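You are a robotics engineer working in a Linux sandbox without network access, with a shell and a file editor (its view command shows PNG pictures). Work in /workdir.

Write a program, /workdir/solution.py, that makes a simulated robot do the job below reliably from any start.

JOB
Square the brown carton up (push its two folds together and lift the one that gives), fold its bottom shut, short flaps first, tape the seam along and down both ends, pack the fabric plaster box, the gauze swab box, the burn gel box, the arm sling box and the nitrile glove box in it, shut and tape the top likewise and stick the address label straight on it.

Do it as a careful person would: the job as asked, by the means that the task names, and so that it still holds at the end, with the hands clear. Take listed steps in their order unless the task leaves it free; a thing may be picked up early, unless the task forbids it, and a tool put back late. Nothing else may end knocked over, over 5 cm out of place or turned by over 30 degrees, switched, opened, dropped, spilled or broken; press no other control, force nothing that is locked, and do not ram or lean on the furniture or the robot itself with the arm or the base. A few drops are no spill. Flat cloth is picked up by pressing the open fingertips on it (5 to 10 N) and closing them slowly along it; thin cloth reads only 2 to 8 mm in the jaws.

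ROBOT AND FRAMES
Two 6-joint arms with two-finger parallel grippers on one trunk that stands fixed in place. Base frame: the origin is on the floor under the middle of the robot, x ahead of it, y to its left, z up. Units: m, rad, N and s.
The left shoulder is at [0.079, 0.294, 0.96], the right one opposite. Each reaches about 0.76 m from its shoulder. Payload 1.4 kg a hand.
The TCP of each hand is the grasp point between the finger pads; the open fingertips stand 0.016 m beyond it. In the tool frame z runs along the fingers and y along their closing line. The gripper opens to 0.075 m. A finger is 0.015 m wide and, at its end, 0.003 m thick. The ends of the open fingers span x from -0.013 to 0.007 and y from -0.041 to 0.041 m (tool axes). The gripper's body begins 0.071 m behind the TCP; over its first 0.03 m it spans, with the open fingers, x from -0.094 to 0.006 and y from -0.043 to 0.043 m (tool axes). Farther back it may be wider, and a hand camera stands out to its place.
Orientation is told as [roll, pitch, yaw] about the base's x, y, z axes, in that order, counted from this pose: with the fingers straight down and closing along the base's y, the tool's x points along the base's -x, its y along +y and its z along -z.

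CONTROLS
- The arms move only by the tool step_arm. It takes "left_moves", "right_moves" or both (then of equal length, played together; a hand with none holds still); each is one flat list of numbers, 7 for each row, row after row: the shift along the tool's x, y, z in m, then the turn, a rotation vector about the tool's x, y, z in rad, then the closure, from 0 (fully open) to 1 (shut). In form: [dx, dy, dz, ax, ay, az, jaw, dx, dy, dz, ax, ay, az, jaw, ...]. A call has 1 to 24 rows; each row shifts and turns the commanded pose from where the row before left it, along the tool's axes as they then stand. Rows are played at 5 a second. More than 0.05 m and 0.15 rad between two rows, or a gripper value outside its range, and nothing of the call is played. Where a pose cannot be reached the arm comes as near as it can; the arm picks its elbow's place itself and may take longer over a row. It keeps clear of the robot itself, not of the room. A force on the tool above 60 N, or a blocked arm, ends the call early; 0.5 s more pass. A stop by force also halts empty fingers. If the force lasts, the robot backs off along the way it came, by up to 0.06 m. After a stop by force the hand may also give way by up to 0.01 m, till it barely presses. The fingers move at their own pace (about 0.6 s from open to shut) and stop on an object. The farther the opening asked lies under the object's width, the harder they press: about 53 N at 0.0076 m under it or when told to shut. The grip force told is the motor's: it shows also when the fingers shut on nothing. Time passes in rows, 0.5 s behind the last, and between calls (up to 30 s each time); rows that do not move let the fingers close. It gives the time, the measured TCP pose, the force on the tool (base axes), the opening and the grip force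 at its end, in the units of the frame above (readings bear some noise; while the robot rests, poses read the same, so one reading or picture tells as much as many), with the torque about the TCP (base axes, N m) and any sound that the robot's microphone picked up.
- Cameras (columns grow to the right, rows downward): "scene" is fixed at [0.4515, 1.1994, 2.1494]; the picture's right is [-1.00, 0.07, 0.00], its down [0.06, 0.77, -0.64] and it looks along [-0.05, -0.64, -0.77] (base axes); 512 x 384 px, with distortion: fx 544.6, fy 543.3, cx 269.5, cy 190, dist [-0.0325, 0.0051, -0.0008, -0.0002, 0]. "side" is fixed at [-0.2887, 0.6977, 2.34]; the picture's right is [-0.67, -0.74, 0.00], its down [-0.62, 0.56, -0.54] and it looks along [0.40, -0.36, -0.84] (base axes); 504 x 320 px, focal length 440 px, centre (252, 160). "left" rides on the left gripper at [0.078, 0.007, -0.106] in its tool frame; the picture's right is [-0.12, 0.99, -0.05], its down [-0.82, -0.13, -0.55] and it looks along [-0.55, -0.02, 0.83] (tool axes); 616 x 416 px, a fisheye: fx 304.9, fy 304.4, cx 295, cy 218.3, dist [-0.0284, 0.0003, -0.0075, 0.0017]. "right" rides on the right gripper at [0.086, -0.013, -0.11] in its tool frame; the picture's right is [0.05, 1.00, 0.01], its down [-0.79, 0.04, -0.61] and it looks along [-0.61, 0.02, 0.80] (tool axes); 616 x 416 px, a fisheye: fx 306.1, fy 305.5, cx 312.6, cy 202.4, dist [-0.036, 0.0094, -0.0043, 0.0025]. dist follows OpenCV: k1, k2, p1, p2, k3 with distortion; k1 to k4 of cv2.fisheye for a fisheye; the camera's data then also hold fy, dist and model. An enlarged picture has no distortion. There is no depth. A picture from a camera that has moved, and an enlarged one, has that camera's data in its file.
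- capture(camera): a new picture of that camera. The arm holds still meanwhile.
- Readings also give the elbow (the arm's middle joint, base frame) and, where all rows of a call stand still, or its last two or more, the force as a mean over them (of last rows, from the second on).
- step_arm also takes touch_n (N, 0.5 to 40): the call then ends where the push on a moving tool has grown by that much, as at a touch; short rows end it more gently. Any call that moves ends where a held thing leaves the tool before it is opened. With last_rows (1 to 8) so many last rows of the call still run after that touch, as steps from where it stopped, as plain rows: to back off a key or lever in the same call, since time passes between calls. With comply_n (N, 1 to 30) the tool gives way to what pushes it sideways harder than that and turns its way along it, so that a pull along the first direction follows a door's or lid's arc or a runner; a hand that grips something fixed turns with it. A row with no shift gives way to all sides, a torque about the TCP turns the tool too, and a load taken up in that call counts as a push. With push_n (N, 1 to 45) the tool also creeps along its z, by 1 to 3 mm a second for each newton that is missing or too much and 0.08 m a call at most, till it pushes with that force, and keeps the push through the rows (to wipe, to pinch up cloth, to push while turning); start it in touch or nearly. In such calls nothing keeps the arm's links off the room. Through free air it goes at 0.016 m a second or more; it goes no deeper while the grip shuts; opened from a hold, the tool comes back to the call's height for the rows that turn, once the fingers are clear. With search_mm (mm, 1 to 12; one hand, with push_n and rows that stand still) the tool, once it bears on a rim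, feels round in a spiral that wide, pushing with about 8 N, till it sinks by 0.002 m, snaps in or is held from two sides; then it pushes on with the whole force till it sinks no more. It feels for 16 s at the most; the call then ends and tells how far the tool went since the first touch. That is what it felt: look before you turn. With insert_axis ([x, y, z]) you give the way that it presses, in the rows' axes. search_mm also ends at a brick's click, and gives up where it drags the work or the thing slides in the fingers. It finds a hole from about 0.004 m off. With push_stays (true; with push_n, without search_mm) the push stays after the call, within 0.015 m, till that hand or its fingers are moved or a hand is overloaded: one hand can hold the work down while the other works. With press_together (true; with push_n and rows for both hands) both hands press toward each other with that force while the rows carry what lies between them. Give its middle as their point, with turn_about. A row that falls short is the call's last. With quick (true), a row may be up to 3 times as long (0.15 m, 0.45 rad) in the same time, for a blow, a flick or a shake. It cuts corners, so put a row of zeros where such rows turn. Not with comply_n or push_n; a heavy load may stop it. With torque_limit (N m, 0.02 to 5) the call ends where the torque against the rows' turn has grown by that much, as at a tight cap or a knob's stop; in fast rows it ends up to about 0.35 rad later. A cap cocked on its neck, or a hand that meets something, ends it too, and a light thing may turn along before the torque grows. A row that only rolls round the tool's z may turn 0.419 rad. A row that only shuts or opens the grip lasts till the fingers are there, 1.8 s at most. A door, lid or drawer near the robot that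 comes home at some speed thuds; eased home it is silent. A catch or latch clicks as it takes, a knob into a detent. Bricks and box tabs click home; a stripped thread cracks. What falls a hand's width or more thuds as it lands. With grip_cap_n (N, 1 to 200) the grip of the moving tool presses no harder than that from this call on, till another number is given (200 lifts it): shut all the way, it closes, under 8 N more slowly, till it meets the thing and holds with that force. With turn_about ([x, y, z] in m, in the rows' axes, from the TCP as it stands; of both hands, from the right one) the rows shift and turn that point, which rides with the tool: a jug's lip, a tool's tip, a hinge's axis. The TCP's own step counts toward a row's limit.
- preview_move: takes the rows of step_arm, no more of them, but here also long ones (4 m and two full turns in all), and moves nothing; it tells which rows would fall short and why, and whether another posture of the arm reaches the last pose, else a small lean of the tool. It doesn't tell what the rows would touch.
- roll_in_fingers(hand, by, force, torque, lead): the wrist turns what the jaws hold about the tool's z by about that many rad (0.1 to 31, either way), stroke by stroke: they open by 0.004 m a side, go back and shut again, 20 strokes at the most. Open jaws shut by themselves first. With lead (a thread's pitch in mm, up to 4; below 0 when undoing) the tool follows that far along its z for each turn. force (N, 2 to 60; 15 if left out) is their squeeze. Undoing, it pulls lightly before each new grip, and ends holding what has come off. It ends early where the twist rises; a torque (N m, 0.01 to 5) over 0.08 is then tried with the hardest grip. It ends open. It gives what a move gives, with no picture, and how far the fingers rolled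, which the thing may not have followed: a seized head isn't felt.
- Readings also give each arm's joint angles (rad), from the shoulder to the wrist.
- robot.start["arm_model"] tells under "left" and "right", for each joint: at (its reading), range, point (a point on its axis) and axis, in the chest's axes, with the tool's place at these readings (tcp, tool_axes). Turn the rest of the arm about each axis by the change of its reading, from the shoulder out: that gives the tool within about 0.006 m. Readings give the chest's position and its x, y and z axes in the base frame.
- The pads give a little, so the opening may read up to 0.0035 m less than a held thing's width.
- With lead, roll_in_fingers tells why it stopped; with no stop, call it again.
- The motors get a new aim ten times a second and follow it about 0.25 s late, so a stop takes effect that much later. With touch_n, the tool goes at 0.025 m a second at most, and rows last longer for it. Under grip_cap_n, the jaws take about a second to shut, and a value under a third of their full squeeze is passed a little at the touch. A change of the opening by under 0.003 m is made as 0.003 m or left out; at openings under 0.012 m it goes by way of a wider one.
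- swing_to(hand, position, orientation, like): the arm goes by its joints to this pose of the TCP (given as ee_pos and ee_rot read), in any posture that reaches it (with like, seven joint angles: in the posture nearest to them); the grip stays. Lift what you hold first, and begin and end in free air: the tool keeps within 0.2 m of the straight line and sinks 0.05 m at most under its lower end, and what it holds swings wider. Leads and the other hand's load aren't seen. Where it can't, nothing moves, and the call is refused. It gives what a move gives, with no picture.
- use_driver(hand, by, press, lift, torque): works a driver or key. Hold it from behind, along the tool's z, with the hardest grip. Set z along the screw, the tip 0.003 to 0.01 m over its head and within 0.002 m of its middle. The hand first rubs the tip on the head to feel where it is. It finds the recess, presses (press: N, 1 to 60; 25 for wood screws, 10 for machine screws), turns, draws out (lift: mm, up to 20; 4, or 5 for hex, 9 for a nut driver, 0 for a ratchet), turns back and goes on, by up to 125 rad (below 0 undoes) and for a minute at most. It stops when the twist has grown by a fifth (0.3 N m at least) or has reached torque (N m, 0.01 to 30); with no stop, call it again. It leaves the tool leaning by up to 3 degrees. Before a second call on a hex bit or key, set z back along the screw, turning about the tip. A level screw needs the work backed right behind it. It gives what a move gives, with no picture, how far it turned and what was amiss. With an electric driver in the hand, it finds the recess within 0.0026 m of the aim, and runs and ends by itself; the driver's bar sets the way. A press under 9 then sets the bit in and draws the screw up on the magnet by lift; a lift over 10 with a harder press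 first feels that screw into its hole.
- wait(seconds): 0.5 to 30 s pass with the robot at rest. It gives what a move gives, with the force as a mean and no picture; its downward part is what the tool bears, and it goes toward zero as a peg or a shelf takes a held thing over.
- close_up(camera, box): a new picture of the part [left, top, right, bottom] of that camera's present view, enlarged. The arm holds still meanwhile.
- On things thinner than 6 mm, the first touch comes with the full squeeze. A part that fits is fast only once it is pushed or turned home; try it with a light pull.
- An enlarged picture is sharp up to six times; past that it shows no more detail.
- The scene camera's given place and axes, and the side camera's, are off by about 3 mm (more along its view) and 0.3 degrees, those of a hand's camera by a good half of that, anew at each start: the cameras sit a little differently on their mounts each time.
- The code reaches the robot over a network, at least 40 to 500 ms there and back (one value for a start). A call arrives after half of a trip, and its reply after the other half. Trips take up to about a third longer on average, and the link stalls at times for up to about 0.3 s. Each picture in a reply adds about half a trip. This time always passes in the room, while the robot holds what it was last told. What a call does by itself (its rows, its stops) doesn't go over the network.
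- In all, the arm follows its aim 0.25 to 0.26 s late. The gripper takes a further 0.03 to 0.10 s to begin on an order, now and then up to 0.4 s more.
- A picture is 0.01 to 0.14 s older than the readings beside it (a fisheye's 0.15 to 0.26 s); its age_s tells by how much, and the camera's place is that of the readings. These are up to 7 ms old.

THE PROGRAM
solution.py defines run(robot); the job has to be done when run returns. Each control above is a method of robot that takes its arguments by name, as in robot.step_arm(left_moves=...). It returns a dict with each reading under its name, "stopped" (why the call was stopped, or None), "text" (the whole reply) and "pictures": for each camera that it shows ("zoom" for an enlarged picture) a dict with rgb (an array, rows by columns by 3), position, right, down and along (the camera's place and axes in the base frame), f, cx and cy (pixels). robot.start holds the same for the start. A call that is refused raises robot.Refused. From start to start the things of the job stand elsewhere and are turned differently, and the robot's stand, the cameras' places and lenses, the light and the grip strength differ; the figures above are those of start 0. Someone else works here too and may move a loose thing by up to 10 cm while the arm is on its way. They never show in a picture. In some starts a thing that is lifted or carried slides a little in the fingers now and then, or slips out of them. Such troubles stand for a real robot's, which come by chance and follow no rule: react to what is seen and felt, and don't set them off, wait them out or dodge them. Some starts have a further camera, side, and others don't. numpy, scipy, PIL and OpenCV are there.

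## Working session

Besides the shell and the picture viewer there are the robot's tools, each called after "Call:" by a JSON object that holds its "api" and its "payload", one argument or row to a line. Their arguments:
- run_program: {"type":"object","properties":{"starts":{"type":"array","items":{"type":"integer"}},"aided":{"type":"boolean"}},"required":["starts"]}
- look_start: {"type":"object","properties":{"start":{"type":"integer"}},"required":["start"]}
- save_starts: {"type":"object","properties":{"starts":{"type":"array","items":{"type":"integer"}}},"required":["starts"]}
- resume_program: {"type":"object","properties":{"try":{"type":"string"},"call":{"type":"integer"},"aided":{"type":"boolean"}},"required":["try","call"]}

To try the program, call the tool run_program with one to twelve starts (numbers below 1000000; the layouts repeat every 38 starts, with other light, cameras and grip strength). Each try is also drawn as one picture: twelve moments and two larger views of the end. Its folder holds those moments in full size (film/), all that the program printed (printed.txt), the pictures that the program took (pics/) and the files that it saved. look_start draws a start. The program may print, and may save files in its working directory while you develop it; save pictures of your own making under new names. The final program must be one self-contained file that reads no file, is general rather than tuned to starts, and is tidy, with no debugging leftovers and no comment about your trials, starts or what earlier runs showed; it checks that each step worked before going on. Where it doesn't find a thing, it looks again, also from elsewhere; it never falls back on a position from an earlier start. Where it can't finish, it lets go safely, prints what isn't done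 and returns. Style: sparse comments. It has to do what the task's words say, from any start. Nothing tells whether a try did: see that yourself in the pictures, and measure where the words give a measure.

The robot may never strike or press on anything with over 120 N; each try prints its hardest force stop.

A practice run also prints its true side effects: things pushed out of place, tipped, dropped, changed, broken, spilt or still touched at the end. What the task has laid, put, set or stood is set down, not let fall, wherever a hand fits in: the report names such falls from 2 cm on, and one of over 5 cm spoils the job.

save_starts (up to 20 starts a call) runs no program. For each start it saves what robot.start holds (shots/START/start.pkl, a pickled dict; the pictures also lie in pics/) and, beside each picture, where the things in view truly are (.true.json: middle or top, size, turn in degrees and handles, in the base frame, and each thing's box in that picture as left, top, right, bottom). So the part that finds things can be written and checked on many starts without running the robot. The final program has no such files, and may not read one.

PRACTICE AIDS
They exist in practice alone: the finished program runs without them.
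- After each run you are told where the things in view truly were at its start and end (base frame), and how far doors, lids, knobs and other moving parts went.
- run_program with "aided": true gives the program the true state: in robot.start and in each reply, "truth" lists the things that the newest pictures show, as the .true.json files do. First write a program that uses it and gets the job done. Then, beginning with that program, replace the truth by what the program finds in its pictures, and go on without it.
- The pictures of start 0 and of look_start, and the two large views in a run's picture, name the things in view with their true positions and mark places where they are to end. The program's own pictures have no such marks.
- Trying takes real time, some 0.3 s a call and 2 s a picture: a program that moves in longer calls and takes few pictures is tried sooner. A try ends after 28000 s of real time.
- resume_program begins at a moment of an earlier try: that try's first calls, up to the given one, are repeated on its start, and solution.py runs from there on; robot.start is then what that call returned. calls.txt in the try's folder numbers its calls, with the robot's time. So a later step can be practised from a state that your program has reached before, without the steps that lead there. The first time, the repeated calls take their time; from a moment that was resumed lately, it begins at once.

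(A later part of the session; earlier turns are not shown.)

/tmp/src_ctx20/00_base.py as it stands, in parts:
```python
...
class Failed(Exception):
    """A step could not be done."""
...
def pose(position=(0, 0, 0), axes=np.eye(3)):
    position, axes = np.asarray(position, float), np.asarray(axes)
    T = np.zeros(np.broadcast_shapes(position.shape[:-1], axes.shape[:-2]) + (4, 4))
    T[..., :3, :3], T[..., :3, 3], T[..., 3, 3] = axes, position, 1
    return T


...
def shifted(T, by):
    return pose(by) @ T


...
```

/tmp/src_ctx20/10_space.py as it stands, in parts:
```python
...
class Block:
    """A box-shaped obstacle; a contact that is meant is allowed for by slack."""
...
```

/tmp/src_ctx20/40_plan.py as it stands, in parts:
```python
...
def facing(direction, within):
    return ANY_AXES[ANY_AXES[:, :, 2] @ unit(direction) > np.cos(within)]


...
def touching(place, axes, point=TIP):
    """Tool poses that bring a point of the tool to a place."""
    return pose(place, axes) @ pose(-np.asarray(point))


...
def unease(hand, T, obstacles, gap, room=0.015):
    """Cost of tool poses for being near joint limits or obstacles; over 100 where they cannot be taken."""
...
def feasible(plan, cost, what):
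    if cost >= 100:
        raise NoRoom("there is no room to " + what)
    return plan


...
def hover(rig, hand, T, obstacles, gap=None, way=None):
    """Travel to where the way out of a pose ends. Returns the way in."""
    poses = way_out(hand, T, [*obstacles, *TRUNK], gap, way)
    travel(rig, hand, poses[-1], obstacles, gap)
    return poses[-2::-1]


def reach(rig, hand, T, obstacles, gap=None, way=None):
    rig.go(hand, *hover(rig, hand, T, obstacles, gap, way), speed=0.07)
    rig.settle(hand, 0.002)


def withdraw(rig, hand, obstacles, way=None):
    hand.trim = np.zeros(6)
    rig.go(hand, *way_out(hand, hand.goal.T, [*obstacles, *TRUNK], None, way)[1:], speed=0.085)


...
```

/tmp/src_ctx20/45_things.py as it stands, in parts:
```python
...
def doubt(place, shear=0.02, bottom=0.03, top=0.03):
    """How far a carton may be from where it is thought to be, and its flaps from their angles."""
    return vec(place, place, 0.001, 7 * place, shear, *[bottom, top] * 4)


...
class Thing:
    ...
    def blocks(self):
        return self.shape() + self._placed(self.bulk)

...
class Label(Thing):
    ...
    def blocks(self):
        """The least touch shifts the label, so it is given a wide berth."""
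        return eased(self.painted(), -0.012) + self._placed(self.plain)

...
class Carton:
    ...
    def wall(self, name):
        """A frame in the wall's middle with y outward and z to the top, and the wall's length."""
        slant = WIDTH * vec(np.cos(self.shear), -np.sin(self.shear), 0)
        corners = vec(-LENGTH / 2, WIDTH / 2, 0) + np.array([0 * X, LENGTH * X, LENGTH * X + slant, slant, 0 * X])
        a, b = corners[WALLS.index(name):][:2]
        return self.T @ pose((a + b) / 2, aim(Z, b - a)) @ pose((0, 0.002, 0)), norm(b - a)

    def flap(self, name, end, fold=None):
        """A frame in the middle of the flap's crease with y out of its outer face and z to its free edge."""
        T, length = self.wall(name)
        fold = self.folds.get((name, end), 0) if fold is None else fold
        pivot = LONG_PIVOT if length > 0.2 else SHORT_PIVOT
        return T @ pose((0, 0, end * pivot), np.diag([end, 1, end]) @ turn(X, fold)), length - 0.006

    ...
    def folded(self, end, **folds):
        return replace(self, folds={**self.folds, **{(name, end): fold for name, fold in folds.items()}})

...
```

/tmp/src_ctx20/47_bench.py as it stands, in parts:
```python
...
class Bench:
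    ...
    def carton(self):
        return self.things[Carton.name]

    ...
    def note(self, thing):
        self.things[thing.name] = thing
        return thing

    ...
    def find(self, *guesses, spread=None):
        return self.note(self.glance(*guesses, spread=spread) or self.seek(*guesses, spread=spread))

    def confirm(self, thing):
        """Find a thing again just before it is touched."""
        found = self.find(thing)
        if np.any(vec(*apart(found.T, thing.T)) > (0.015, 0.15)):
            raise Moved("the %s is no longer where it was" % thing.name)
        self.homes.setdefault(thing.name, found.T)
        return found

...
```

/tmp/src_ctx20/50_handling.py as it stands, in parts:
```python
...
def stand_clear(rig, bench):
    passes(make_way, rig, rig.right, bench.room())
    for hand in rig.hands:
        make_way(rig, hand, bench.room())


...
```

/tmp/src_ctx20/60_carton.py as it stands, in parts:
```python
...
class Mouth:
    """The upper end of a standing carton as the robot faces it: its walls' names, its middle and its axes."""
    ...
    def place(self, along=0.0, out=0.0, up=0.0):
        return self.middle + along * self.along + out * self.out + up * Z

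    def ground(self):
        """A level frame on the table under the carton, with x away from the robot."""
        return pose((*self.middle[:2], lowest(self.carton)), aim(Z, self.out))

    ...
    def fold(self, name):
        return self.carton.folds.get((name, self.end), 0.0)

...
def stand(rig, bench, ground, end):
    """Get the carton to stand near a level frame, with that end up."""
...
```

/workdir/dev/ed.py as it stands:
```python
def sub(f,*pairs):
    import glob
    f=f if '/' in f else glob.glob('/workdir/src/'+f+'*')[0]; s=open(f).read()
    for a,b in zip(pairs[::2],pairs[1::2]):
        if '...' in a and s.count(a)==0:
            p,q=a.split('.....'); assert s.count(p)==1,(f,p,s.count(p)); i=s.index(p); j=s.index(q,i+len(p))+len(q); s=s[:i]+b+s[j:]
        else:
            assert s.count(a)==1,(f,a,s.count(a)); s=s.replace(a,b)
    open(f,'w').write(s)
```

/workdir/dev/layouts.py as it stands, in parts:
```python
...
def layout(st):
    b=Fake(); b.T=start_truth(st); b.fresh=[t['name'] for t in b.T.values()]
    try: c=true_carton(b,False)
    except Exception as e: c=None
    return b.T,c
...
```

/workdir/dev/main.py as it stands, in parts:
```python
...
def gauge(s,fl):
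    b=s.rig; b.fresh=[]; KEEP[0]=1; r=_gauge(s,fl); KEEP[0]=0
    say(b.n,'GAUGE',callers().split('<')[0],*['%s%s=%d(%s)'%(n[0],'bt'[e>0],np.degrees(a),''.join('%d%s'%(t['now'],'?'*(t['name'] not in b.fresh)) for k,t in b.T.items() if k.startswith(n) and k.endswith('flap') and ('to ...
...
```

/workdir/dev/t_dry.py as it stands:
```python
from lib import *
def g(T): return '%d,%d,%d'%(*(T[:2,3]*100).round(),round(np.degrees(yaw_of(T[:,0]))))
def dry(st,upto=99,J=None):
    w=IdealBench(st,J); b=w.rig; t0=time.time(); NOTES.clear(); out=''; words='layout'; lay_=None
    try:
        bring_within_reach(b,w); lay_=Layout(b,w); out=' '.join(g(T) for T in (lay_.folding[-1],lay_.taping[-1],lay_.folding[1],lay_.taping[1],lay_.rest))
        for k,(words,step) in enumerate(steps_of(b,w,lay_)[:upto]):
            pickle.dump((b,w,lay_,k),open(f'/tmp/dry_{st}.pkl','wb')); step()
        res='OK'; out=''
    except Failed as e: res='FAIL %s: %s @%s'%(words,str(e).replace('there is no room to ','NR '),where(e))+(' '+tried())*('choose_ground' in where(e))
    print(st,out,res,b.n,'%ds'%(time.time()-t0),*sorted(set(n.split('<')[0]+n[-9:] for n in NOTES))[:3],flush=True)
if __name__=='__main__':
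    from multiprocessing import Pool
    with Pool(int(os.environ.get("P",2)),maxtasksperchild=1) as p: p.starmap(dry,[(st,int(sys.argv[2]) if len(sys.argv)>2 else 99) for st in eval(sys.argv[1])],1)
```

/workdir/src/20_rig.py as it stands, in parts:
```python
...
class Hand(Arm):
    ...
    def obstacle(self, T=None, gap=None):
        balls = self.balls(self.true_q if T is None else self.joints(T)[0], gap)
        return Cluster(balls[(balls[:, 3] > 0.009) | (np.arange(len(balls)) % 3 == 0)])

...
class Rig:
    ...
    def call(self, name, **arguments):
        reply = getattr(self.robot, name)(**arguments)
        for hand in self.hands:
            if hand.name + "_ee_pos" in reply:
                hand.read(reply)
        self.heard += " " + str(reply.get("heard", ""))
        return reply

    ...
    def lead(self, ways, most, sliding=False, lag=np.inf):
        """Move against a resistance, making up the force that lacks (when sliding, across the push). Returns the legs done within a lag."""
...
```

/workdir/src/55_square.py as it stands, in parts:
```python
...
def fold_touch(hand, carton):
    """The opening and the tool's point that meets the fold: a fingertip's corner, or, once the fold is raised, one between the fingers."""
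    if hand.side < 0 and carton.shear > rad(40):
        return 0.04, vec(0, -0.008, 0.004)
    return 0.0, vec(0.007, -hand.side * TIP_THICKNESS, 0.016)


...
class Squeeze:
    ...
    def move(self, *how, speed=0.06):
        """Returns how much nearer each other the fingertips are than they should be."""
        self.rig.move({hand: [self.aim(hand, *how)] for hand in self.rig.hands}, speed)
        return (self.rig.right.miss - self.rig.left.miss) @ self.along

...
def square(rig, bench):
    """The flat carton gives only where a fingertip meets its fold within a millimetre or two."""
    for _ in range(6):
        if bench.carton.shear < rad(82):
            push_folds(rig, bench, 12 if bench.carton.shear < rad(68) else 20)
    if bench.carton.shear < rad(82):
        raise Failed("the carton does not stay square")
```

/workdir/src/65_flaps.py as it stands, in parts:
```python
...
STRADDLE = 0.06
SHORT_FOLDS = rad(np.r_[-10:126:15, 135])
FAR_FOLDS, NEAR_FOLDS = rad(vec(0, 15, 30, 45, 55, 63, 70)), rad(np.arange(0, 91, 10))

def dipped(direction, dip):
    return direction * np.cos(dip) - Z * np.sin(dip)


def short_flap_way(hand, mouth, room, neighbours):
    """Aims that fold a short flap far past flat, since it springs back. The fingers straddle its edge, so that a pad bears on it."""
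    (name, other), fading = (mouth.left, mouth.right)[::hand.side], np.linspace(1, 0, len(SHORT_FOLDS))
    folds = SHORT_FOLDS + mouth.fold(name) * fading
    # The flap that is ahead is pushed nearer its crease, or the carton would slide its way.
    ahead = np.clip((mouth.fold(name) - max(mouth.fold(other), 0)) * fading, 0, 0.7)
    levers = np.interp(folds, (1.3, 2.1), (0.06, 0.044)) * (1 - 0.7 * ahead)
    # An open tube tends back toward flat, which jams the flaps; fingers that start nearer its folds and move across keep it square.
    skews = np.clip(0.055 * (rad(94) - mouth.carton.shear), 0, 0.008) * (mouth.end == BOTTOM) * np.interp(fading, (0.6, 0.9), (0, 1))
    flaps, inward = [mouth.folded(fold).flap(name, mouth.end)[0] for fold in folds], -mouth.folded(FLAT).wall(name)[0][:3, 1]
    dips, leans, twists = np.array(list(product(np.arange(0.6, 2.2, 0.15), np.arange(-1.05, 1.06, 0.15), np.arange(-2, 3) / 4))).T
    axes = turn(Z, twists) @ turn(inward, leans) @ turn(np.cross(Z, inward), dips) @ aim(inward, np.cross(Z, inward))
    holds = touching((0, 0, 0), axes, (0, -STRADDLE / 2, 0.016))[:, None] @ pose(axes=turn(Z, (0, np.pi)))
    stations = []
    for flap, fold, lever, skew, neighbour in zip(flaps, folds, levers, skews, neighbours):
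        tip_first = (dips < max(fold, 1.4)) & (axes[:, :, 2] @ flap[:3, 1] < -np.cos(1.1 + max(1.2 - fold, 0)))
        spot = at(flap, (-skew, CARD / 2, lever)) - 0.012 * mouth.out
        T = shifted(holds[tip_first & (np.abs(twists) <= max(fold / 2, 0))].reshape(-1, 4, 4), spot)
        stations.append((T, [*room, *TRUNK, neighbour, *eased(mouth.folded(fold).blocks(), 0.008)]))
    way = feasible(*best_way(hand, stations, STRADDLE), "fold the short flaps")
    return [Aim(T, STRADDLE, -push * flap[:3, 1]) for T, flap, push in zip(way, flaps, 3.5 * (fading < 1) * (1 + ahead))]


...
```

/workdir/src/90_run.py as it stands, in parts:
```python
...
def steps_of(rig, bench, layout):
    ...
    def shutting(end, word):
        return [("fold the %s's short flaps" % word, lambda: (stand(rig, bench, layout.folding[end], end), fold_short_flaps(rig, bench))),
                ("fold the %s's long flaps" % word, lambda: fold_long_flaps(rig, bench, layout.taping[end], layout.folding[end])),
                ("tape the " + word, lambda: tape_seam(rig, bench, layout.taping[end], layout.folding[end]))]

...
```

```bash
cd /workdir && sed -n 135,249p src/45_things.py && cat src/47_bench.py
```

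```text
@dataclass
class Carton:
    """x runs from the left wall to the right one, y to the front wall, z to the top; shear is 90 degrees when square."""
    T: np.ndarray
    shear: float = np.pi / 2
    folds: dict = field(default_factory=dict)
    colour: Colour = BROWN
    taped: frozenset = frozenset()
    name, half_turn, enough, needed, ample, wariness = "carton", np.pi / 2, 0.33, 0.33, 0.39, 0.15

    @property
    def play(self):
        """How far it may shear by itself: a tube with no flap folded creeps."""
        return 0.07 if self.shear > 0.5 and max(self.folds.values(), default=0) < 0.9 else 0.02

    @property
    def spread(self):
        return doubt(0.006, self.play)

    def wall(self, name):
        """A frame in the wall's middle with y outward and z to the top, and the wall's length."""
        slant = WIDTH * vec(np.cos(self.shear), -np.sin(self.shear), 0)
        corners = vec(-LENGTH / 2, WIDTH / 2, 0) + np.array([0 * X, LENGTH * X, LENGTH * X + slant, slant, 0 * X])
        a, b = corners[WALLS.index(name):][:2]
        return self.T @ pose((a + b) / 2, aim(Z, b - a)) @ pose((0, 0.002, 0)), norm(b - a)

    def flap(self, name, end, fold=None):
        """A frame in the middle of the flap's crease with y out of its outer face and z to its free edge."""
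        T, length = self.wall(name)
        fold = self.folds.get((name, end), 0) if fold is None else fold
        pivot = LONG_PIVOT if length > 0.2 else SHORT_PIVOT
        return T @ pose((0, 0, end * pivot), np.diag([end, 1, end]) @ turn(X, fold)), length - 0.006

    def folds_at(self):
        """The middles of the two edges along which the carton was laid flat."""
        return at(self.T, [(-LENGTH / 2, WIDTH / 2, 0),
                           (LENGTH / 2 + WIDTH * np.cos(self.shear), WIDTH * (0.5 - np.sin(self.shear)), 0)])

    def folded(self, end, **folds):
        return replace(self, folds={**self.folds, **{(name, end): fold for name, fold in folds.items()}})

    def squared(self, within):
        """Forced square within an angle, about its middle."""
        other = replace(self, shear=np.clip(self.shear, FLAT - within, FLAT + within))
        return replace(other, T=shifted(self.T, np.mean(self.folds_at() - other.folds_at(), axis=0)))

    def sealed(self, end):
        return replace(self.folded(end, **dict.fromkeys(WALLS, FLAT)), taped=self.taped | {end})

    def panels(self):
        out = {}
        for name in WALLS:
            T, length = self.wall(name)
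            out[name] = Block(T, vec(length, CARD, 2 * (LONG_PIVOT if length > 0.2 else SHORT_PIVOT)))
            for end in (BOTTOM, TOP):
                T, length = self.flap(name, end)
                out[name, end] = Block(T @ pose((0, 0, FLAP / 2)), vec(length, CARD, FLAP))
        return out

    def blocks(self, *touched, slack=0.012):
        return [replace(block, slack=slack * (key in touched)) for key, block in self.panels().items()]

    shape = painted = blocks

    def varied(self, x):
        folds = {flap: self.folds.get(flap, 0) + change for flap, change in zip(FLAPS, x[5:]) if flap[1] not in self.taped}
        return replace(self, T=nudged(self.T, x[:4]), shear=self.shear + np.sum(x[4:5]), folds={**self.folds, **folds})

    def postures(self):
        if self.shear < rad(80) and abs(self.T[2, 2]) < 0.7:
            return [replace(self, shear=shear) for shear in rad([2, 15, 35, 60, 85])]
        return [replace(self, T=self.T @ pose(axes=turn(X, angle))) for angle in (FLAT, -FLAT)]

    def gauged(self, flap, views, hiders):
        """With a flap at the angle where the pictures show its outline best, however far that is from where it should be."""
        folds, expected = rad(np.arange(-45, 106, 2)), self.folds.get(flap, 0)
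        frames, length = self.flap(*flap, folds)
        outline = np.vstack([string((-0.44, 0, 1), (0.44, 0, 1), 0, 7), *(string((x, 0, 0.3), (x, 0, 0.9), 0, 7) for x in (-0.5, 0.5))])
        face = np.array(list(product(np.linspace(-0.42, 0.42, 5), [0], (0.3, 0.6, 0.88), [0])))
        outline, face = (placed(frames, part * (length, 0, FLAP, 0))[..., :3] for part in (outline, face))
        outline = np.dstack([outline, frames[:, :3, np.repeat((0, 2, 2), 7)].mT])
        rest = [panel for key, panel in self.panels().items() if key != flap]
        panels = [Block(T @ pose(FLAP / 2 * Z), vec(length, CARD, FLAP)) for T in frames]
        score = -3 * np.minimum(np.abs(folds - expected) / 0.3, 1)
        for view in views:
            eye, others = view.T[:3, 3], edges_of(rest)
            others = others[view.sees(others[:, :3], rest + hiders)]
            alone = view.sees(face, hiders) & ~np.any([panel.hides(eye, 2 * face - eye) for panel in rest], axis=0)
            score += ((self.colour.likeness(view.tones_at(view.pixels(face))) ** 0.5 - 0.45) * alone).sum(axis=1)
            score += ((shown(view, outline) - 0.6) * view.sees(outline[..., :3], rest + hiders)).sum(axis=1)
            if len(others):
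                score -= np.array([panel.hides(eye, others[:, :3]) for panel in panels]) @ (shown(view, others) - 0.6) / 2
        best = folds[score.argmax()]
        return self if abs(best - expected) < 0.1 else replace(self, folds={**self.folds, flap: best})


BOXES = [Box(name, colour, [Block(pose(), vec(*size))]) for name, colour, size in (
    ("nitrile glove box", Colour((0.13, 0.3), (0.3, 0.72), 0.08), (0.077, 0.046, 0.031)),
    ("arm sling box", Colour((-0.45, 0.01), (-1.1, 0.02), 0.1), (0.077, 0.05, 0.029)),
    ("burn gel box", RED, (0.091, 0.033, 0.029)),
    ("fabric plaster box", Colour((0.3, -0.37), (0.66, -0.85), 0.09), (0.082, 0.048, 0.025)),
    ("gauze swab box", WHITE, (0.067, 0.052, 0.036)))]

ROLL, ROLLER, ROLLER_RADIUS = vec(0.0355, 0.01, 0), vec(0.1415, -0.049, 0), 0.012
FOR_TAPING = [0, 4]
TAPING_GRASPS = np.full((2, 14), 25.0)
TAPING_GRASPS[1, FOR_TAPING] = 1, 0
GUN = Gun("tape gun", RED, [Block(pose((-0.0875, -0.017, 0.001)), vec(0.127, 0.021, 0.029)), Drum(pose(ROLL + 0.006 * Z), vec(0.072, 0.072, 0.036))],
          [Drum(pose(ROLL), vec(0.107, 0.107, 0.048)), Drum(pose(ROLLER - 0.002 * Z), vec(0.023, 0.023, 0.052))],
          [Block(pose((0.11, -0.039, -0.002)), vec(0.08, 0.044, 0.054))], mass=0.48)
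LABEL = Label("address label", WHITE, [Block(pose(), vec(0.096, 0.064, 0))])
FEEDER = Label("label feeder", WHITE, LABEL.coloured, [Block(pose((0.039, 0, -0.038)), vec(0.106, 0.118, 0.073))])
LEAFLET = Thing("leaflet", WHITE, [Block(pose(axes=turn(Y, 0.532)) @ pose((0, 0, 0.1505)), vec(0.002, 0.42, 0.301))], (),
                [Block(pose((0.105, 0, 0.01)), vec(0.18, 0.4, 0.02))])
TABLE = Thing("table", WHITE, [Block(pose(), vec(0.541, 1.096, 0))])


# ---------------------------------------------------------------- finding the things

IN_HAND = vec(0.004, 0.004, 0.004, 0.04, 0.04, 0.04)


def corners_of(parts, margin=0.0):
    return np.vstack([replace(part, size=part.size + 2 * margin).corners for part in parts])


class Bench:
    """What is known of the table and the things on it."""

    def __init__(self, rig, views, points):
        self.rig, self.things, self.walls, self.zones, self.packed = rig, {}, [], {}, {}
        self.homes, self.lost, self.label, self.slack = {}, set(), None, 0.0
        self.area = Block(pose((0.6, 0, 0.8)), vec(1.0, 1.9, 0.8))
        self.table = np.percentile(points[np.all(np.abs(points - (0.45, 0, 0.75)) < (0.3, 0.6, 0.15), axis=1), 2], 25) - 0.015
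        flat = Carton(pose(axes=aim(X, -Y)), rad(2))
        flat = self.discover(views, replace(flat, T=shifted(flat.T, -flat.folds_at().mean(axis=0))), 0.9, (0.006, 0.006, 0.006, 0.02))
        self.table = lowest(flat)

        chart = Chart(views, self.area, self.table, TRUNK, 0.02)
        tints = chart.tones[(chart.weights > 0.02) & (norm(chart.points - flat.T[:3, 3]) < 0.3), 1:]
        tint = np.median(tints[tints[:, 1] - tints[:, 0] > 0.12], axis=0)
        self.discover(views, replace(TABLE, colour=Colour(0.85 * tint, 1.3 * tint, 0.04)), 0.6, (0.01, 0.01, 0.001, 0.02))
        self.set_table(self.things.pop(TABLE.name))

        self.discover(views, LEAFLET, 0.8, (0.015, 0.015, 0.001, 0.04))
        self.discover(views, FEEDER, 1.2, (0.006, 0.006, 0.002, 0.08))
        self.discover(views, GUN, np.pi, (0.006, 0.006, 0.002, 0.05))
        for box in BOXES:
            self.discover(views, box, np.pi / 2, (0.005, 0.005, 0.002, 0.1, 0, 0, 0.03))

    def set_table(self, top):
        """The table stands in a corner, with walls behind it and at its right end."""
        self.area = Block(top.T, top.size + 0.8 * Z)
        self.top = Block(pose((*top.T[:2, 3], self.table - 0.05), top.T[:3, :3]), top.size + 0.1 * Z)
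        self.walls = [Block(top.T @ pose(side * (top.size / 2 + 0.05)), 3 - 2.9 * np.abs(side)) for side in (X, -Y)]
        choose_parking(self.rig, self.walls)

    @property
    def carton(self):
        return self.things[Carton.name]

    @property
    def gun(self):
        return self.things[GUN.name]

    @property
    def boxes(self):
        return [thing for thing in self.things.values() if isinstance(thing, Box)]

    def note(self, thing):
        self.things[thing.name] = thing
        return thing

    def others(self, *things):
        left_out = [thing.name for thing in (*things, *(hand.thing for hand in self.rig.hands)) if thing]
        return [block for name, thing in self.things.items() if name not in left_out for block in thing.blocks()]

    def room(self, *things):
        """All obstacles but the given things and those in the hands, the table first."""
        return [self.top, *self.walls, *eased(self.others(*things), self.slack)]

    def kept_free(self, thing):
        return [zone for user, zones in self.zones.items() if user != thing.name for zone in zones]

    def margin(self, points):
        """How far points are inside the table's edges."""
        return (self.top.size / 2 - np.abs(at(inv(self.top.T), points[..., :3])))[..., :2].min(axis=-1)

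    def places(self, yaws, step=0.025):
        """Level frames all over the part of the table that is within reach."""
        spots = np.array(list(product(np.arange(0.22, 0.7, step), np.arange(-0.75, 0.75, step), [self.table])))
        return pose(spots[self.margin(spots) > 0.03, None], turn(Z, yaws)).reshape(-1, 4, 4)

    def fitted(self, views, thing, spread, expected=False):
        """The thing as the pictures show it, and how sure that is: 1 is enough. Where it is expected, its colour counts less."""
        hiders = self.others(thing) + TRUNK
        found, support = fit(views, thing, np.asarray(spread), hiders)
        share = max(found.colour.share(some, found, hiders) for some in [views] + expected * [[view] for view in views])
        if DEBUG: DEBUG(self, views, thing, found, support, share)
        if isinstance(thing, Box) and any(hider.distance(found.T[:3, 3]) < 0.004 or hider.distance(corners_of(found.shape())).min() < -0.008
                                          for hider in hiders):
            return found, 0.0
        return found, support * np.clip(np.sqrt(share / 0.5) / thing.enough, expected / thing.ample, 1 / thing.needed)

    def likeliest(self, views, guesses, spread, expected=False):
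        """The best of the guesses; a near tie goes to the first."""
        fits = [self.fitted(views, guess, spread, expected) for guess in guesses]
        return max(fits, key=lambda pair: pair[1] * (1.05 if pair is fits[0] else 1))

    def candidates(self, views, thing, most_yaw):
        """Where on the table the thing may be, as it now stands but turned by up to so much."""
        thing = resting(thing, pose(axes=thing.T[:3, :3]), self.table)
        corners = corners_of(thing.painted())
        radius, low, high = norm(corners[:, :2]).max(), corners[:, 2].min(), corners[:, 2].max()
        cell = 0.005 if radius < 0.18 else 0.01
        levels = np.linspace(low, high, 3) if high - low > 0.07 else [min(part.corners[:, 2].max() for part in thing.painted())]
        charts = [Chart(views, self.area, level, self.others(thing) + TRUNK, cell) for level in levels]
        for T in search(charts, thing.colour, thing.painted(), np.arange(-most_yaw, most_yaw, 1.5 * cell / radius)):
            yield replace(thing, T=T @ thing.T)

    def discover(self, views, thing, most_yaw, spread):
        """Find a thing for the first time."""
        for side in (1, -1, 0):
            found, sure = self.likeliest(views, self.candidates(views, thing, most_yaw), spread)
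            if sure >= 1 or (sure > 0.7 and self.glance(found)):
                return self.note(replace(found, colour=found.colour.learnt(views, found, self.others(found) + TRUNK)))
            if side and LEAFLET.name in self.things:
                views += self.peek(replace(found, T=pose(at(self.area.T, (0, 0.35 * side, 0.03)))))
        raise Failed("the %s is not to be found" % thing.name)

    def pictures(self, guesses, margin):
        """Enlarged pictures of a thing from the cameras that have the best view of it."""
        points, hiders = edges_of(guesses[0].shape())[:, :3], self.others(guesses[0]) + TRUNK
        corners = np.vstack([corners_of(guess.shape(), margin) for guess in guesses])
        shares = {name: self.rig.camera(name).sees(points, hiders).mean() for name in (*self.rig.fixed, "left", "right")}
        views, total = [], 0.0
        for name in sorted(shares, key=lambda name: -shares[name] - 0.3 * (name in self.rig.fixed)):
            if shares[name] > 0.25 and total < 1.2:
                views.append(self.rig.look(name, corners))
                total += shares[name]
        return [view for view in views if view]

    def peek(self, thing):
        """Bring an empty hand's camera to where it has a new view of a thing. Returns the whole picture in a list."""
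        middle, points, room = thing.T[:3, 3], edges_of(thing.shape())[::3, :3], self.room()
        eyes = middle + np.array([turn(Z, bearing) @ vec(-out, 0, up) for bearing, (out, up)
                                  in product(np.arange(-1.8, 1.81, 0.45), ((0.1, 0.3), (0.22, 0.28), (0.33, 0.26)))])
        cameras = np.array([pose(eye, aim(middle - eye, Z) @ turn(Z, np.arange(12) * np.pi / 6) @ turn(X, -0.3)) for eye in eyes])
        hidden = [np.any([hider.hides(eye, points) for hider in self.others(thing)], axis=0).mean() for eye in eyes]
        plans = []
        for hand in self.rig.hands:
            T = cameras @ inv(hand.mount)
            cost = unease(hand, T, room + TRUNK + [self.rig.other(hand).obstacle()], OPEN_WIDTH, 0.05)
            cost += (20 * vec(*hidden) + 8 * (norm(eyes - hand.lens.T[:3, 3]) < 0.12))[:, None] + 100 * hand.busy
            plans.append((cost.min(), hand, T.reshape(-1, 4, 4)[cost.argmin()]))
        cost, hand, T = min(plans, key=lambda plan: plan[0])
        if cost >= 100:
            return []
        travel(self.rig, hand, T, room)
        self.rig.grip(hand, OPEN_WIDTH)
        return [self.rig.look(hand.name)]

    def glance(self, *guesses, spread=None, wariness=None):
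        """Look at a thing where it should be, without moving. Returns it as it is, or None."""
        spread = guesses[0].spread if spread is None else spread
        views = self.pictures(guesses, 0.01 + 2 * spread[0])
        found, sure = self.likeliest(views, guesses, spread, True)
        if spread[0] > 0.008:
            found, sure = self.fitted(views, found, 0.5 * spread, True)
        return found if sure >= 1 + (found.wariness if wariness is None else wariness) else None

    def seek(self, *guesses, spread=None):
        """Search the table for a thing, if need be from other places."""
        spread = guesses[0].spread if spread is None else spread
        for attempt in range(4):
            if attempt:
                self.peek(guesses[0])
            if attempt == 1:
                guesses += tuple(guesses[0].postures())
            near = Block(pose(guesses[0].T[:3, 3]), vec(0.45, 0.45 + 0.3 * attempt, 0.1)).corners
            views = [self.rig.look(name, near) for name in self.rig.fixed] + [self.rig.look(hand.name) for hand in self.rig.hands]
            views = [view for view in views if view]
            candidates = [candidate for guess in guesses for candidate in self.candidates(views, guess, guess.half_turn)]
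            best, sure = self.likeliest(views, [guesses[0], *candidates], spread)
            wariness = 0.17 if apart(best.T, guesses[0].T)[0] > 0.2 else best.wariness * (attempt < 2)
            found = sure > 0.7 and self.glance(best, spread=spread, wariness=wariness)
            if found:
                return self.note(found)
        raise Failed("the %s is not to be found" % guesses[0].name)

    def find(self, *guesses, spread=None):
        return self.note(self.glance(*guesses, spread=spread) or self.seek(*guesses, spread=spread))

    def confirm(self, thing):
        """Find a thing again just before it is touched."""
        found = self.find(thing)
        if np.any(vec(*apart(found.T, thing.T)) > (0.015, 0.15)):
            raise Moved("the %s is no longer where it was" % thing.name)
        self.homes.setdefault(thing.name, found.T)
        return found

    def gauge(self, flaps):
        """Measure the angles of some of the carton's flaps."""
        views = self.pictures([self.carton, replace(self.carton, folds={})], 0.015)
        for flap in flaps:
            self.note(self.carton.gauged(flap, views, self.others(Carton) + TRUNK))
        return [self.carton.folds.get(flap, 0.0) for flap in flaps]

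    def see_held(self, hand):
        """Check how a thing sits in the fingers; a heavy one may have turned between them. Returns by how much."""
        guesses = [replace(hand.thing, T=hand.T @ pose(axes=turn(Y, angle)) @ inv(hand.hold))
                   for angle in sorted(0.2 * np.arange(-4, 5), key=abs)]
        found = self.glance(guesses[0], spread=IN_HAND, wariness=0.35 * bool(hand.thing.mass))
        if not found and hand.thing.mass:
            found = self.glance(*guesses, spread=2.1 * IN_HAND, wariness=0.35)
        if found:
            hand.hold, hand.held = inv(found.T) @ hand.T, placed(inv(hand.T) @ found.T, found.balls())
        return apart(found.T, guesses[0].T)[1] if found else 0.0

    def review(self):
        """Look how the carton is now, and whether the other loose things are still where they were."""
        carton, spread = self.carton, doubt(0.014, 0.1, 0.1, 0.1)
        upper = [(name, end) for name, end in FLAPS if end * carton.T[2, 2] > 0.7 and end not in carton.taped]
        self.find(carton, replace(carton, folds={**carton.folds, **dict.fromkeys(upper, 0)}), spread=spread)
        if upper:
            self.gauge(upper)
        while self.lost:
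            thing = self.things[self.lost.pop()]
            if not passes(self.seek, thing, but=Failed) and isinstance(thing, Box) and norm((thing.T - carton.T)[:2, 3]) < 0.2:
                self.note(replace(thing, T=pose(carton.T[:3, 3])))
        views = [self.rig.look(name) for name in (*self.rig.fixed, "left", "right")]
        for thing in (self.gun, *self.boxes):
            hiders, points = self.others(thing) + TRUNK, edges_of(thing.painted())[:, :3]
            clear = [view for view in views if view.sees(points, hiders).mean() > 0.7]
            if clear and thing.colour.share(clear, thing, hiders) < 0.2:
                self.find(thing)
```

```bash
cd /workdir && cp -r src /tmp/src_ctx21 && cat > dev/t1.py <<'EOF'
from ed import sub
sub('55','vec(0, -0.008, 0.004)','vec(0, 0, 0.009)')
sub('65','''SHORT_FOLDS = rad(np.r_[-10:126:15, 135])
''','''SHORT_STEPS = np.linspace(0, 1, 11)
''',
'''def short_flap_way(hand, mouth, room, neighbours):.....    flaps, inward =''','''def short_flap_way(hand, mouth, room, neighbours, last=rad(135)):
    """Aims that fold a short flap far past flat, since it springs back. The fingers straddle its edge, so that a pad bears on it."""
    name = getattr(mouth, hand.name)
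    folds = np.interp(SHORT_STEPS, (0, 1), (mouth.fold(name) - rad(10), last))
    # An open tube tends back toward flat, which jams the flaps; fingers that start nearer its folds and move across keep it square.
    skews = np.clip(0.055 * (rad(94) - mouth.carton.shear), 0, 0.008) * (mouth.end == BOTTOM) * np.interp(SHORT_STEPS, (0.1, 0.4), (1, 0))
    flaps, inward =''',
'''for flap, fold, lever, skew, neighbour in zip(flaps, folds, levers, skews, neighbours):''','''for flap, fold, skew, neighbour in zip(flaps, folds, skews, neighbours):''',
'''(-skew, CARD / 2, lever))''','''(-skew, CARD / 2, np.interp(fold, (1.3, 2.1), (0.06, 0.044))))''',
'''    return [Aim(T, STRADDLE, -push * flap[:3, 1]) for T, flap, push in zip(way, flaps, 3.5 * (fading < 1) * (1 + ahead))].....raise Failed("a short flap does not stay folded")''',
'''    return [Aim(T, STRADDLE, -3.5 * (step > 0) * flap[:3, 1]) for T, flap, step in zip(way, flaps, SHORT_STEPS)]


def half_space(hand, mouth):
    return [Block(pose(mouth.place(0.1 * hand.side, 0, 0.25), aim(Z, mouth.along)), (0.2, 0.28, 0.42))] * len(SHORT_STEPS)


def short_flap_ways(rig, mouth, room):
    """Both hands' aims that fold both short flaps at once, so that the carton stays put."""
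    left, right = rig.hands
    way = short_flap_way(right, mouth, room, half_space(left, mouth))
    return {left: short_flap_way(left, mouth, room, [right.obstacle(goal.T, STRADDLE) for goal in way]), right: way}


def braced_ways(hand, other, mouth, room):
    """Both hands' aims that fold one short flap, while the other hand's fingertips back the opposite wall."""
    way, inward = short_flap_way(hand, mouth, room, half_space(other, mouth), rad(105)), hand.side * mouth.along
    T = touching(mouth.place(up=-0.02) - (HALF + 0.007) * inward, facing(dipped(inward, 0.7), 0.7))
    costs = unease(other, T, room + TRUNK + mouth.carton.blocks(*WALLS, slack=0.004), 0)
    T = feasible(T[costs.argmin()], costs.min(), "back the carton")
    return {hand: way, other: [Aim(shifted(T, 0.005 * (step > 0) * inward), 0, max(-0.7 * goal.push @ inward, 0) * inward)
                               for goal, step in zip(way, SHORT_STEPS)]}


def press_short_flaps(rig, bench, ways):
    mouth = Mouth(bench.carton)
    for hand, way in ways.items():
        hover(rig, hand, way[0].T, bench.room(), way[0].gap, way=Z)
    seen = bench.confirm(mouth.carton).T @ inv(mouth.carton.T)
    ways = {hand: [replace(goal, T=seen @ goal.T) for goal in way] for hand, way in ways.items()}
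    for hand, way in ways.items():
        reach(rig, hand, way[0].T, bench.room(), way[0].gap, way=Z)
    done = rig.lead({hand: way[1:] for hand, way in ways.items()}, 3, lag=0.03)
    rig.call("wait", seconds=10)
    rig.move({hand: [goal.T for goal in way[done:2:-1] + way[2:3]] for hand, way in ways.items()}, 0.06)
    bench.note(mouth.folded(1.3))
    for hand in rig.hands:
        withdraw(rig, hand, bench.room() + [Block(mouth.ground(), 2 * vec(HALF_WIDTH, LENGTH, mouth.middle[2] + 0.06 - bench.table))], way=Z)
    stand_clear(rig, bench)
    bench.find(mouth.folded(1.35), mouth.folded(0.7), spread=mouth.doubt(0.01, 0.14))


def fold_short_flaps(rig, bench, ground, end):
    """A flap that is far behind the other is first brought up alone, or the carton would slide away."""
    for _ in range(3):
        stand(rig, bench, ground, end)
        mouth, room = Mouth(bench.carton), bench.room(Carton)
        behind, ahead = sorted(rig.hands, key=lambda hand: mouth.fold(getattr(mouth, hand.name)))
        alone = mouth.fold(getattr(mouth, behind.name)) < min(mouth.fold(getattr(mouth, ahead.name)) - 0.25, 0.8)
        press_short_flaps(rig, bench, braced_ways(behind, ahead, mouth, room) if alone else short_flap_ways(rig, mouth, room))
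        if min(bench.gauge(mouth.flaps("left", "right"))) > (1.1 if end == BOTTOM else 0.9):
            return
    raise Failed("a short flap does not stay folded")''')
sub('90','lambda: (stand(rig, bench, layout.folding[end], end), fold_short_flaps(rig, bench)))','lambda: fold_short_flaps(rig, bench, layout.folding[end], end))')
EOF
dev/py t1.py; grep -n "fold_short_flaps\|SHORT_FOLDS" -r src dev/*.py | grep -v t1.py; dev/sol 'resume=("137_start187",5),upto=6,review=True'
```

```text
src/90_run.py:8:        return [("fold the %s's short flaps" % word, lambda: fold_short_flaps(rig, bench, layout.folding[end], end)),
src/65_flaps.py:74:def fold_short_flaps(rig, bench, ground, end):
import ok
```

Call:
{"api": "resume_program", "payload": {
  "try": "137_start187",
  "call": 305,
  "aided": true
}}

```text
start 187: the program ran to its end; ended at 699 s after 140 calls; force stops 0; side effects: none; picture: runs/147_start187/film.png
truly, at the start (base frame, m): brown carton middle [0.508, 0.161, 0.75], turned -75.0 degrees; fabric plaster box middle [0.508, -0.338, 0.761], turned -114.0 degrees; brown carton inside top [0.465, 0.149, 0.827], turned -75.0 degrees; gauze swab box middle [0.424, 0.501, 0.766], turned 15.0 degrees; burn gel box middle [0.625, -0.316, 0.763], turned -109.0 degrees; arm sling box middle [0.577, 0.506, 0.763], turned 18.0 degrees; nitrile glove box middle [0.45, 0.351, 0.764], turned 92.0 degrees; address label middle [0.667, 0.426, 0.823], turned -89.0 degrees; brown carton back bottom flap middle [0.461, -0.007, 0.759], turned to 0.0 degrees (shut 90.0, open 0.0); brown carton right bottom flap middle [0.474, -0.04, 0.753], turned to -0.0 degrees (shut 90.0, open 0.0); brown carton front bottom flap middle [0.422, 0.138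, 0.75], turned to 0.0 degrees (shut 90.0, open 0.0); brown carton left bottom flap middle [0.417, 0.172, 0.756], turned to 0.0 degrees (shut 90.0, open 0.0); brown carton back wall middle [0.547, 0.016, 0.759], turned to 178.0 degrees (shut 90.0, open 0.0); brown carton left wall middle [0.499, 0.194, 0.756], turned to 2.0 degrees (shut 90.0, open 0.0); brown carton back top flap middle [0.633, 0.039, 0.759], turned to 0.0 degrees (shut 90.0, open 0.0); red tape gun middle [0.608, -0.162, 0.777], turned -10.0 degrees
truly, at the end (base frame, m): brown carton middle [0.589, 0.017, 0.875], turned 115.0 degrees; fabric plaster box middle [0.701, -0.353, 0.761], turned 150.0 degrees; brown carton inside top [0.52, -0.015, 0.919], turned 115.0 degrees; gauze swab box middle [0.424, 0.501, 0.766], turned 15.0 degrees; burn gel box middle [0.625, -0.316, 0.763], turned -109.0 degrees; arm sling box middle [0.577, 0.506, 0.763], turned 18.0 degrees; nitrile glove box middle [0.473, 0.42, 0.764], turned 105.0 degrees; address label middle [0.667, 0.426, 0.823], turned -89.0 degrees; red tape gun middle [0.469, -0.328, 0.777], turned -60.0 degrees
truly, parts that move: brown carton back bottom flap turns from 90 (shut) to 0 (open) degrees: 0 at the start, -4.1 to 0 on the way, -1.5 at the end; brown carton right bottom flap turns from 90 (shut) to 0 (open) degrees: -0 at the start, -0 to 134.2 on the way, 81.1 at the end; brown carton front bottom flap turns from 90 (shut) to 0 (open) degrees: 0 at the start, -8.4 to 0 on the way, -1.4 at the end; brown carton left bottom flap turns from 90 (shut) to 0 (open) degrees: 0 at the start, 0 to 139.7 on the way, 84.5 at the end; brown carton back wall turns from 90 (shut) to 0 (open) degrees: 178 at the start, 90.1 to 178 on the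 way, 92.6 at the end; brown carton left wall turns from 90 (shut) to 0 (open) degrees: 2 at the start, 2 to 89.9 on the way, 87.4 at the end; brown carton back top flap turns from 90 (shut) to 0 (open) degrees: 0 at the start, -0.2 to 0.7 on the way, 0.6 at the end; brown carton right wall turns from 90 (shut) to 0 (open) degrees: 89.9 at the start, 79.9 to 89.9 on the way, 87.4 at the end
DONE 393 calls 246 s 196 MB
```

```bash
cd /workdir && grep -v " SQ " runs/147_start187/log.txt | cut -c1-200 | tail -32
```

```text
257 MISS carton review:209 scsi 27/3 d 36,-19,0/-10 sh=101 fb=3 rb=-6 ft=7 ERR 67,-196,-2/-11 sh89 rb=25
263 SEE carton seek:171<find:177 scsi 50/59 d 0,1,0/0 sh=90 lb=6 rb=25 ERR -3,2,-1/0 sh89 
265 GAUGE review:211 fb=0(0?) rb=25(25) bb=0(-1) lb=6(0?)
layout 51,-1,25 51,3,60 52,-1,25 52,-1,55 47,-32,-60
== 5 fold the bottom's short flaps call 269 t=445 real 30 cpu 13
278 SEE carton confirm:181<clasp:111 scsi 54/70 d 0,0,0/0 sh=90 lb=6 rb=26 ERR -3,2,-1/0 sh89 
289 SEE carton clasp:119<slide:215 scsi 41/48 d 2,0,0/-1 sh=89 lb=6 rb=26
296 SEE carton confirm:181<press_short_flaps:60 scsi 50/51 d 0,0,0/0 sh=89 lb=6 rb=26 ERR -2,2,-2/0 sh89 
321 SEE carton press_short_flaps:71<fold_short_flaps:81 scsi 45/46 d 2,-5,0/2 sh=87 lb=72 rb=68
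323 GAUGE fold_short_flaps:82 lb=72(71?) rb=29(25?)
331 SEE carton confirm:181<press_short_flaps:60 lesc 51/67 d 0,-2,-1/0 sh=87 lb=72 rb=28 ERR -3,1,-3/0 sh87 
356 SEE carton press_short_flaps:71<fold_short_flaps:81 scsi 45/48 d 5,5,0/2 sh=87 lb=71 rb=62
358 GAUGE fold_short_flaps:82 lb=71(71?) rb=62(65?)
366 SEE carton confirm:181<press_short_flaps:60 scri 50/62 d 0,-1,0/0 sh=88 lb=72 rb=62 ERR -2,2,-2/0 sh87 
391 SEE carton press_short_flaps:71<fold_short_flaps:81 scsi 46/53 d 1,1,0/-2 sh=87 lb=84 rb=78
393 GAUGE fold_short_flaps:82 lb=84(84?) rb=78(81?)
== 6 fold the bottom's long flaps call 393 t=697 real 246 cpu 31
```

```bash
cd /workdir
(timeout 500 dev/py t_dry.py '[30]' 2>&1 | tail -5) & (timeout 500 dev/py t_dry.py '[6]' 2>&1 | tail -5); wait; dev/sol
```

```text
6  OK 654 109s
30  OK 654 130s
import ok
```

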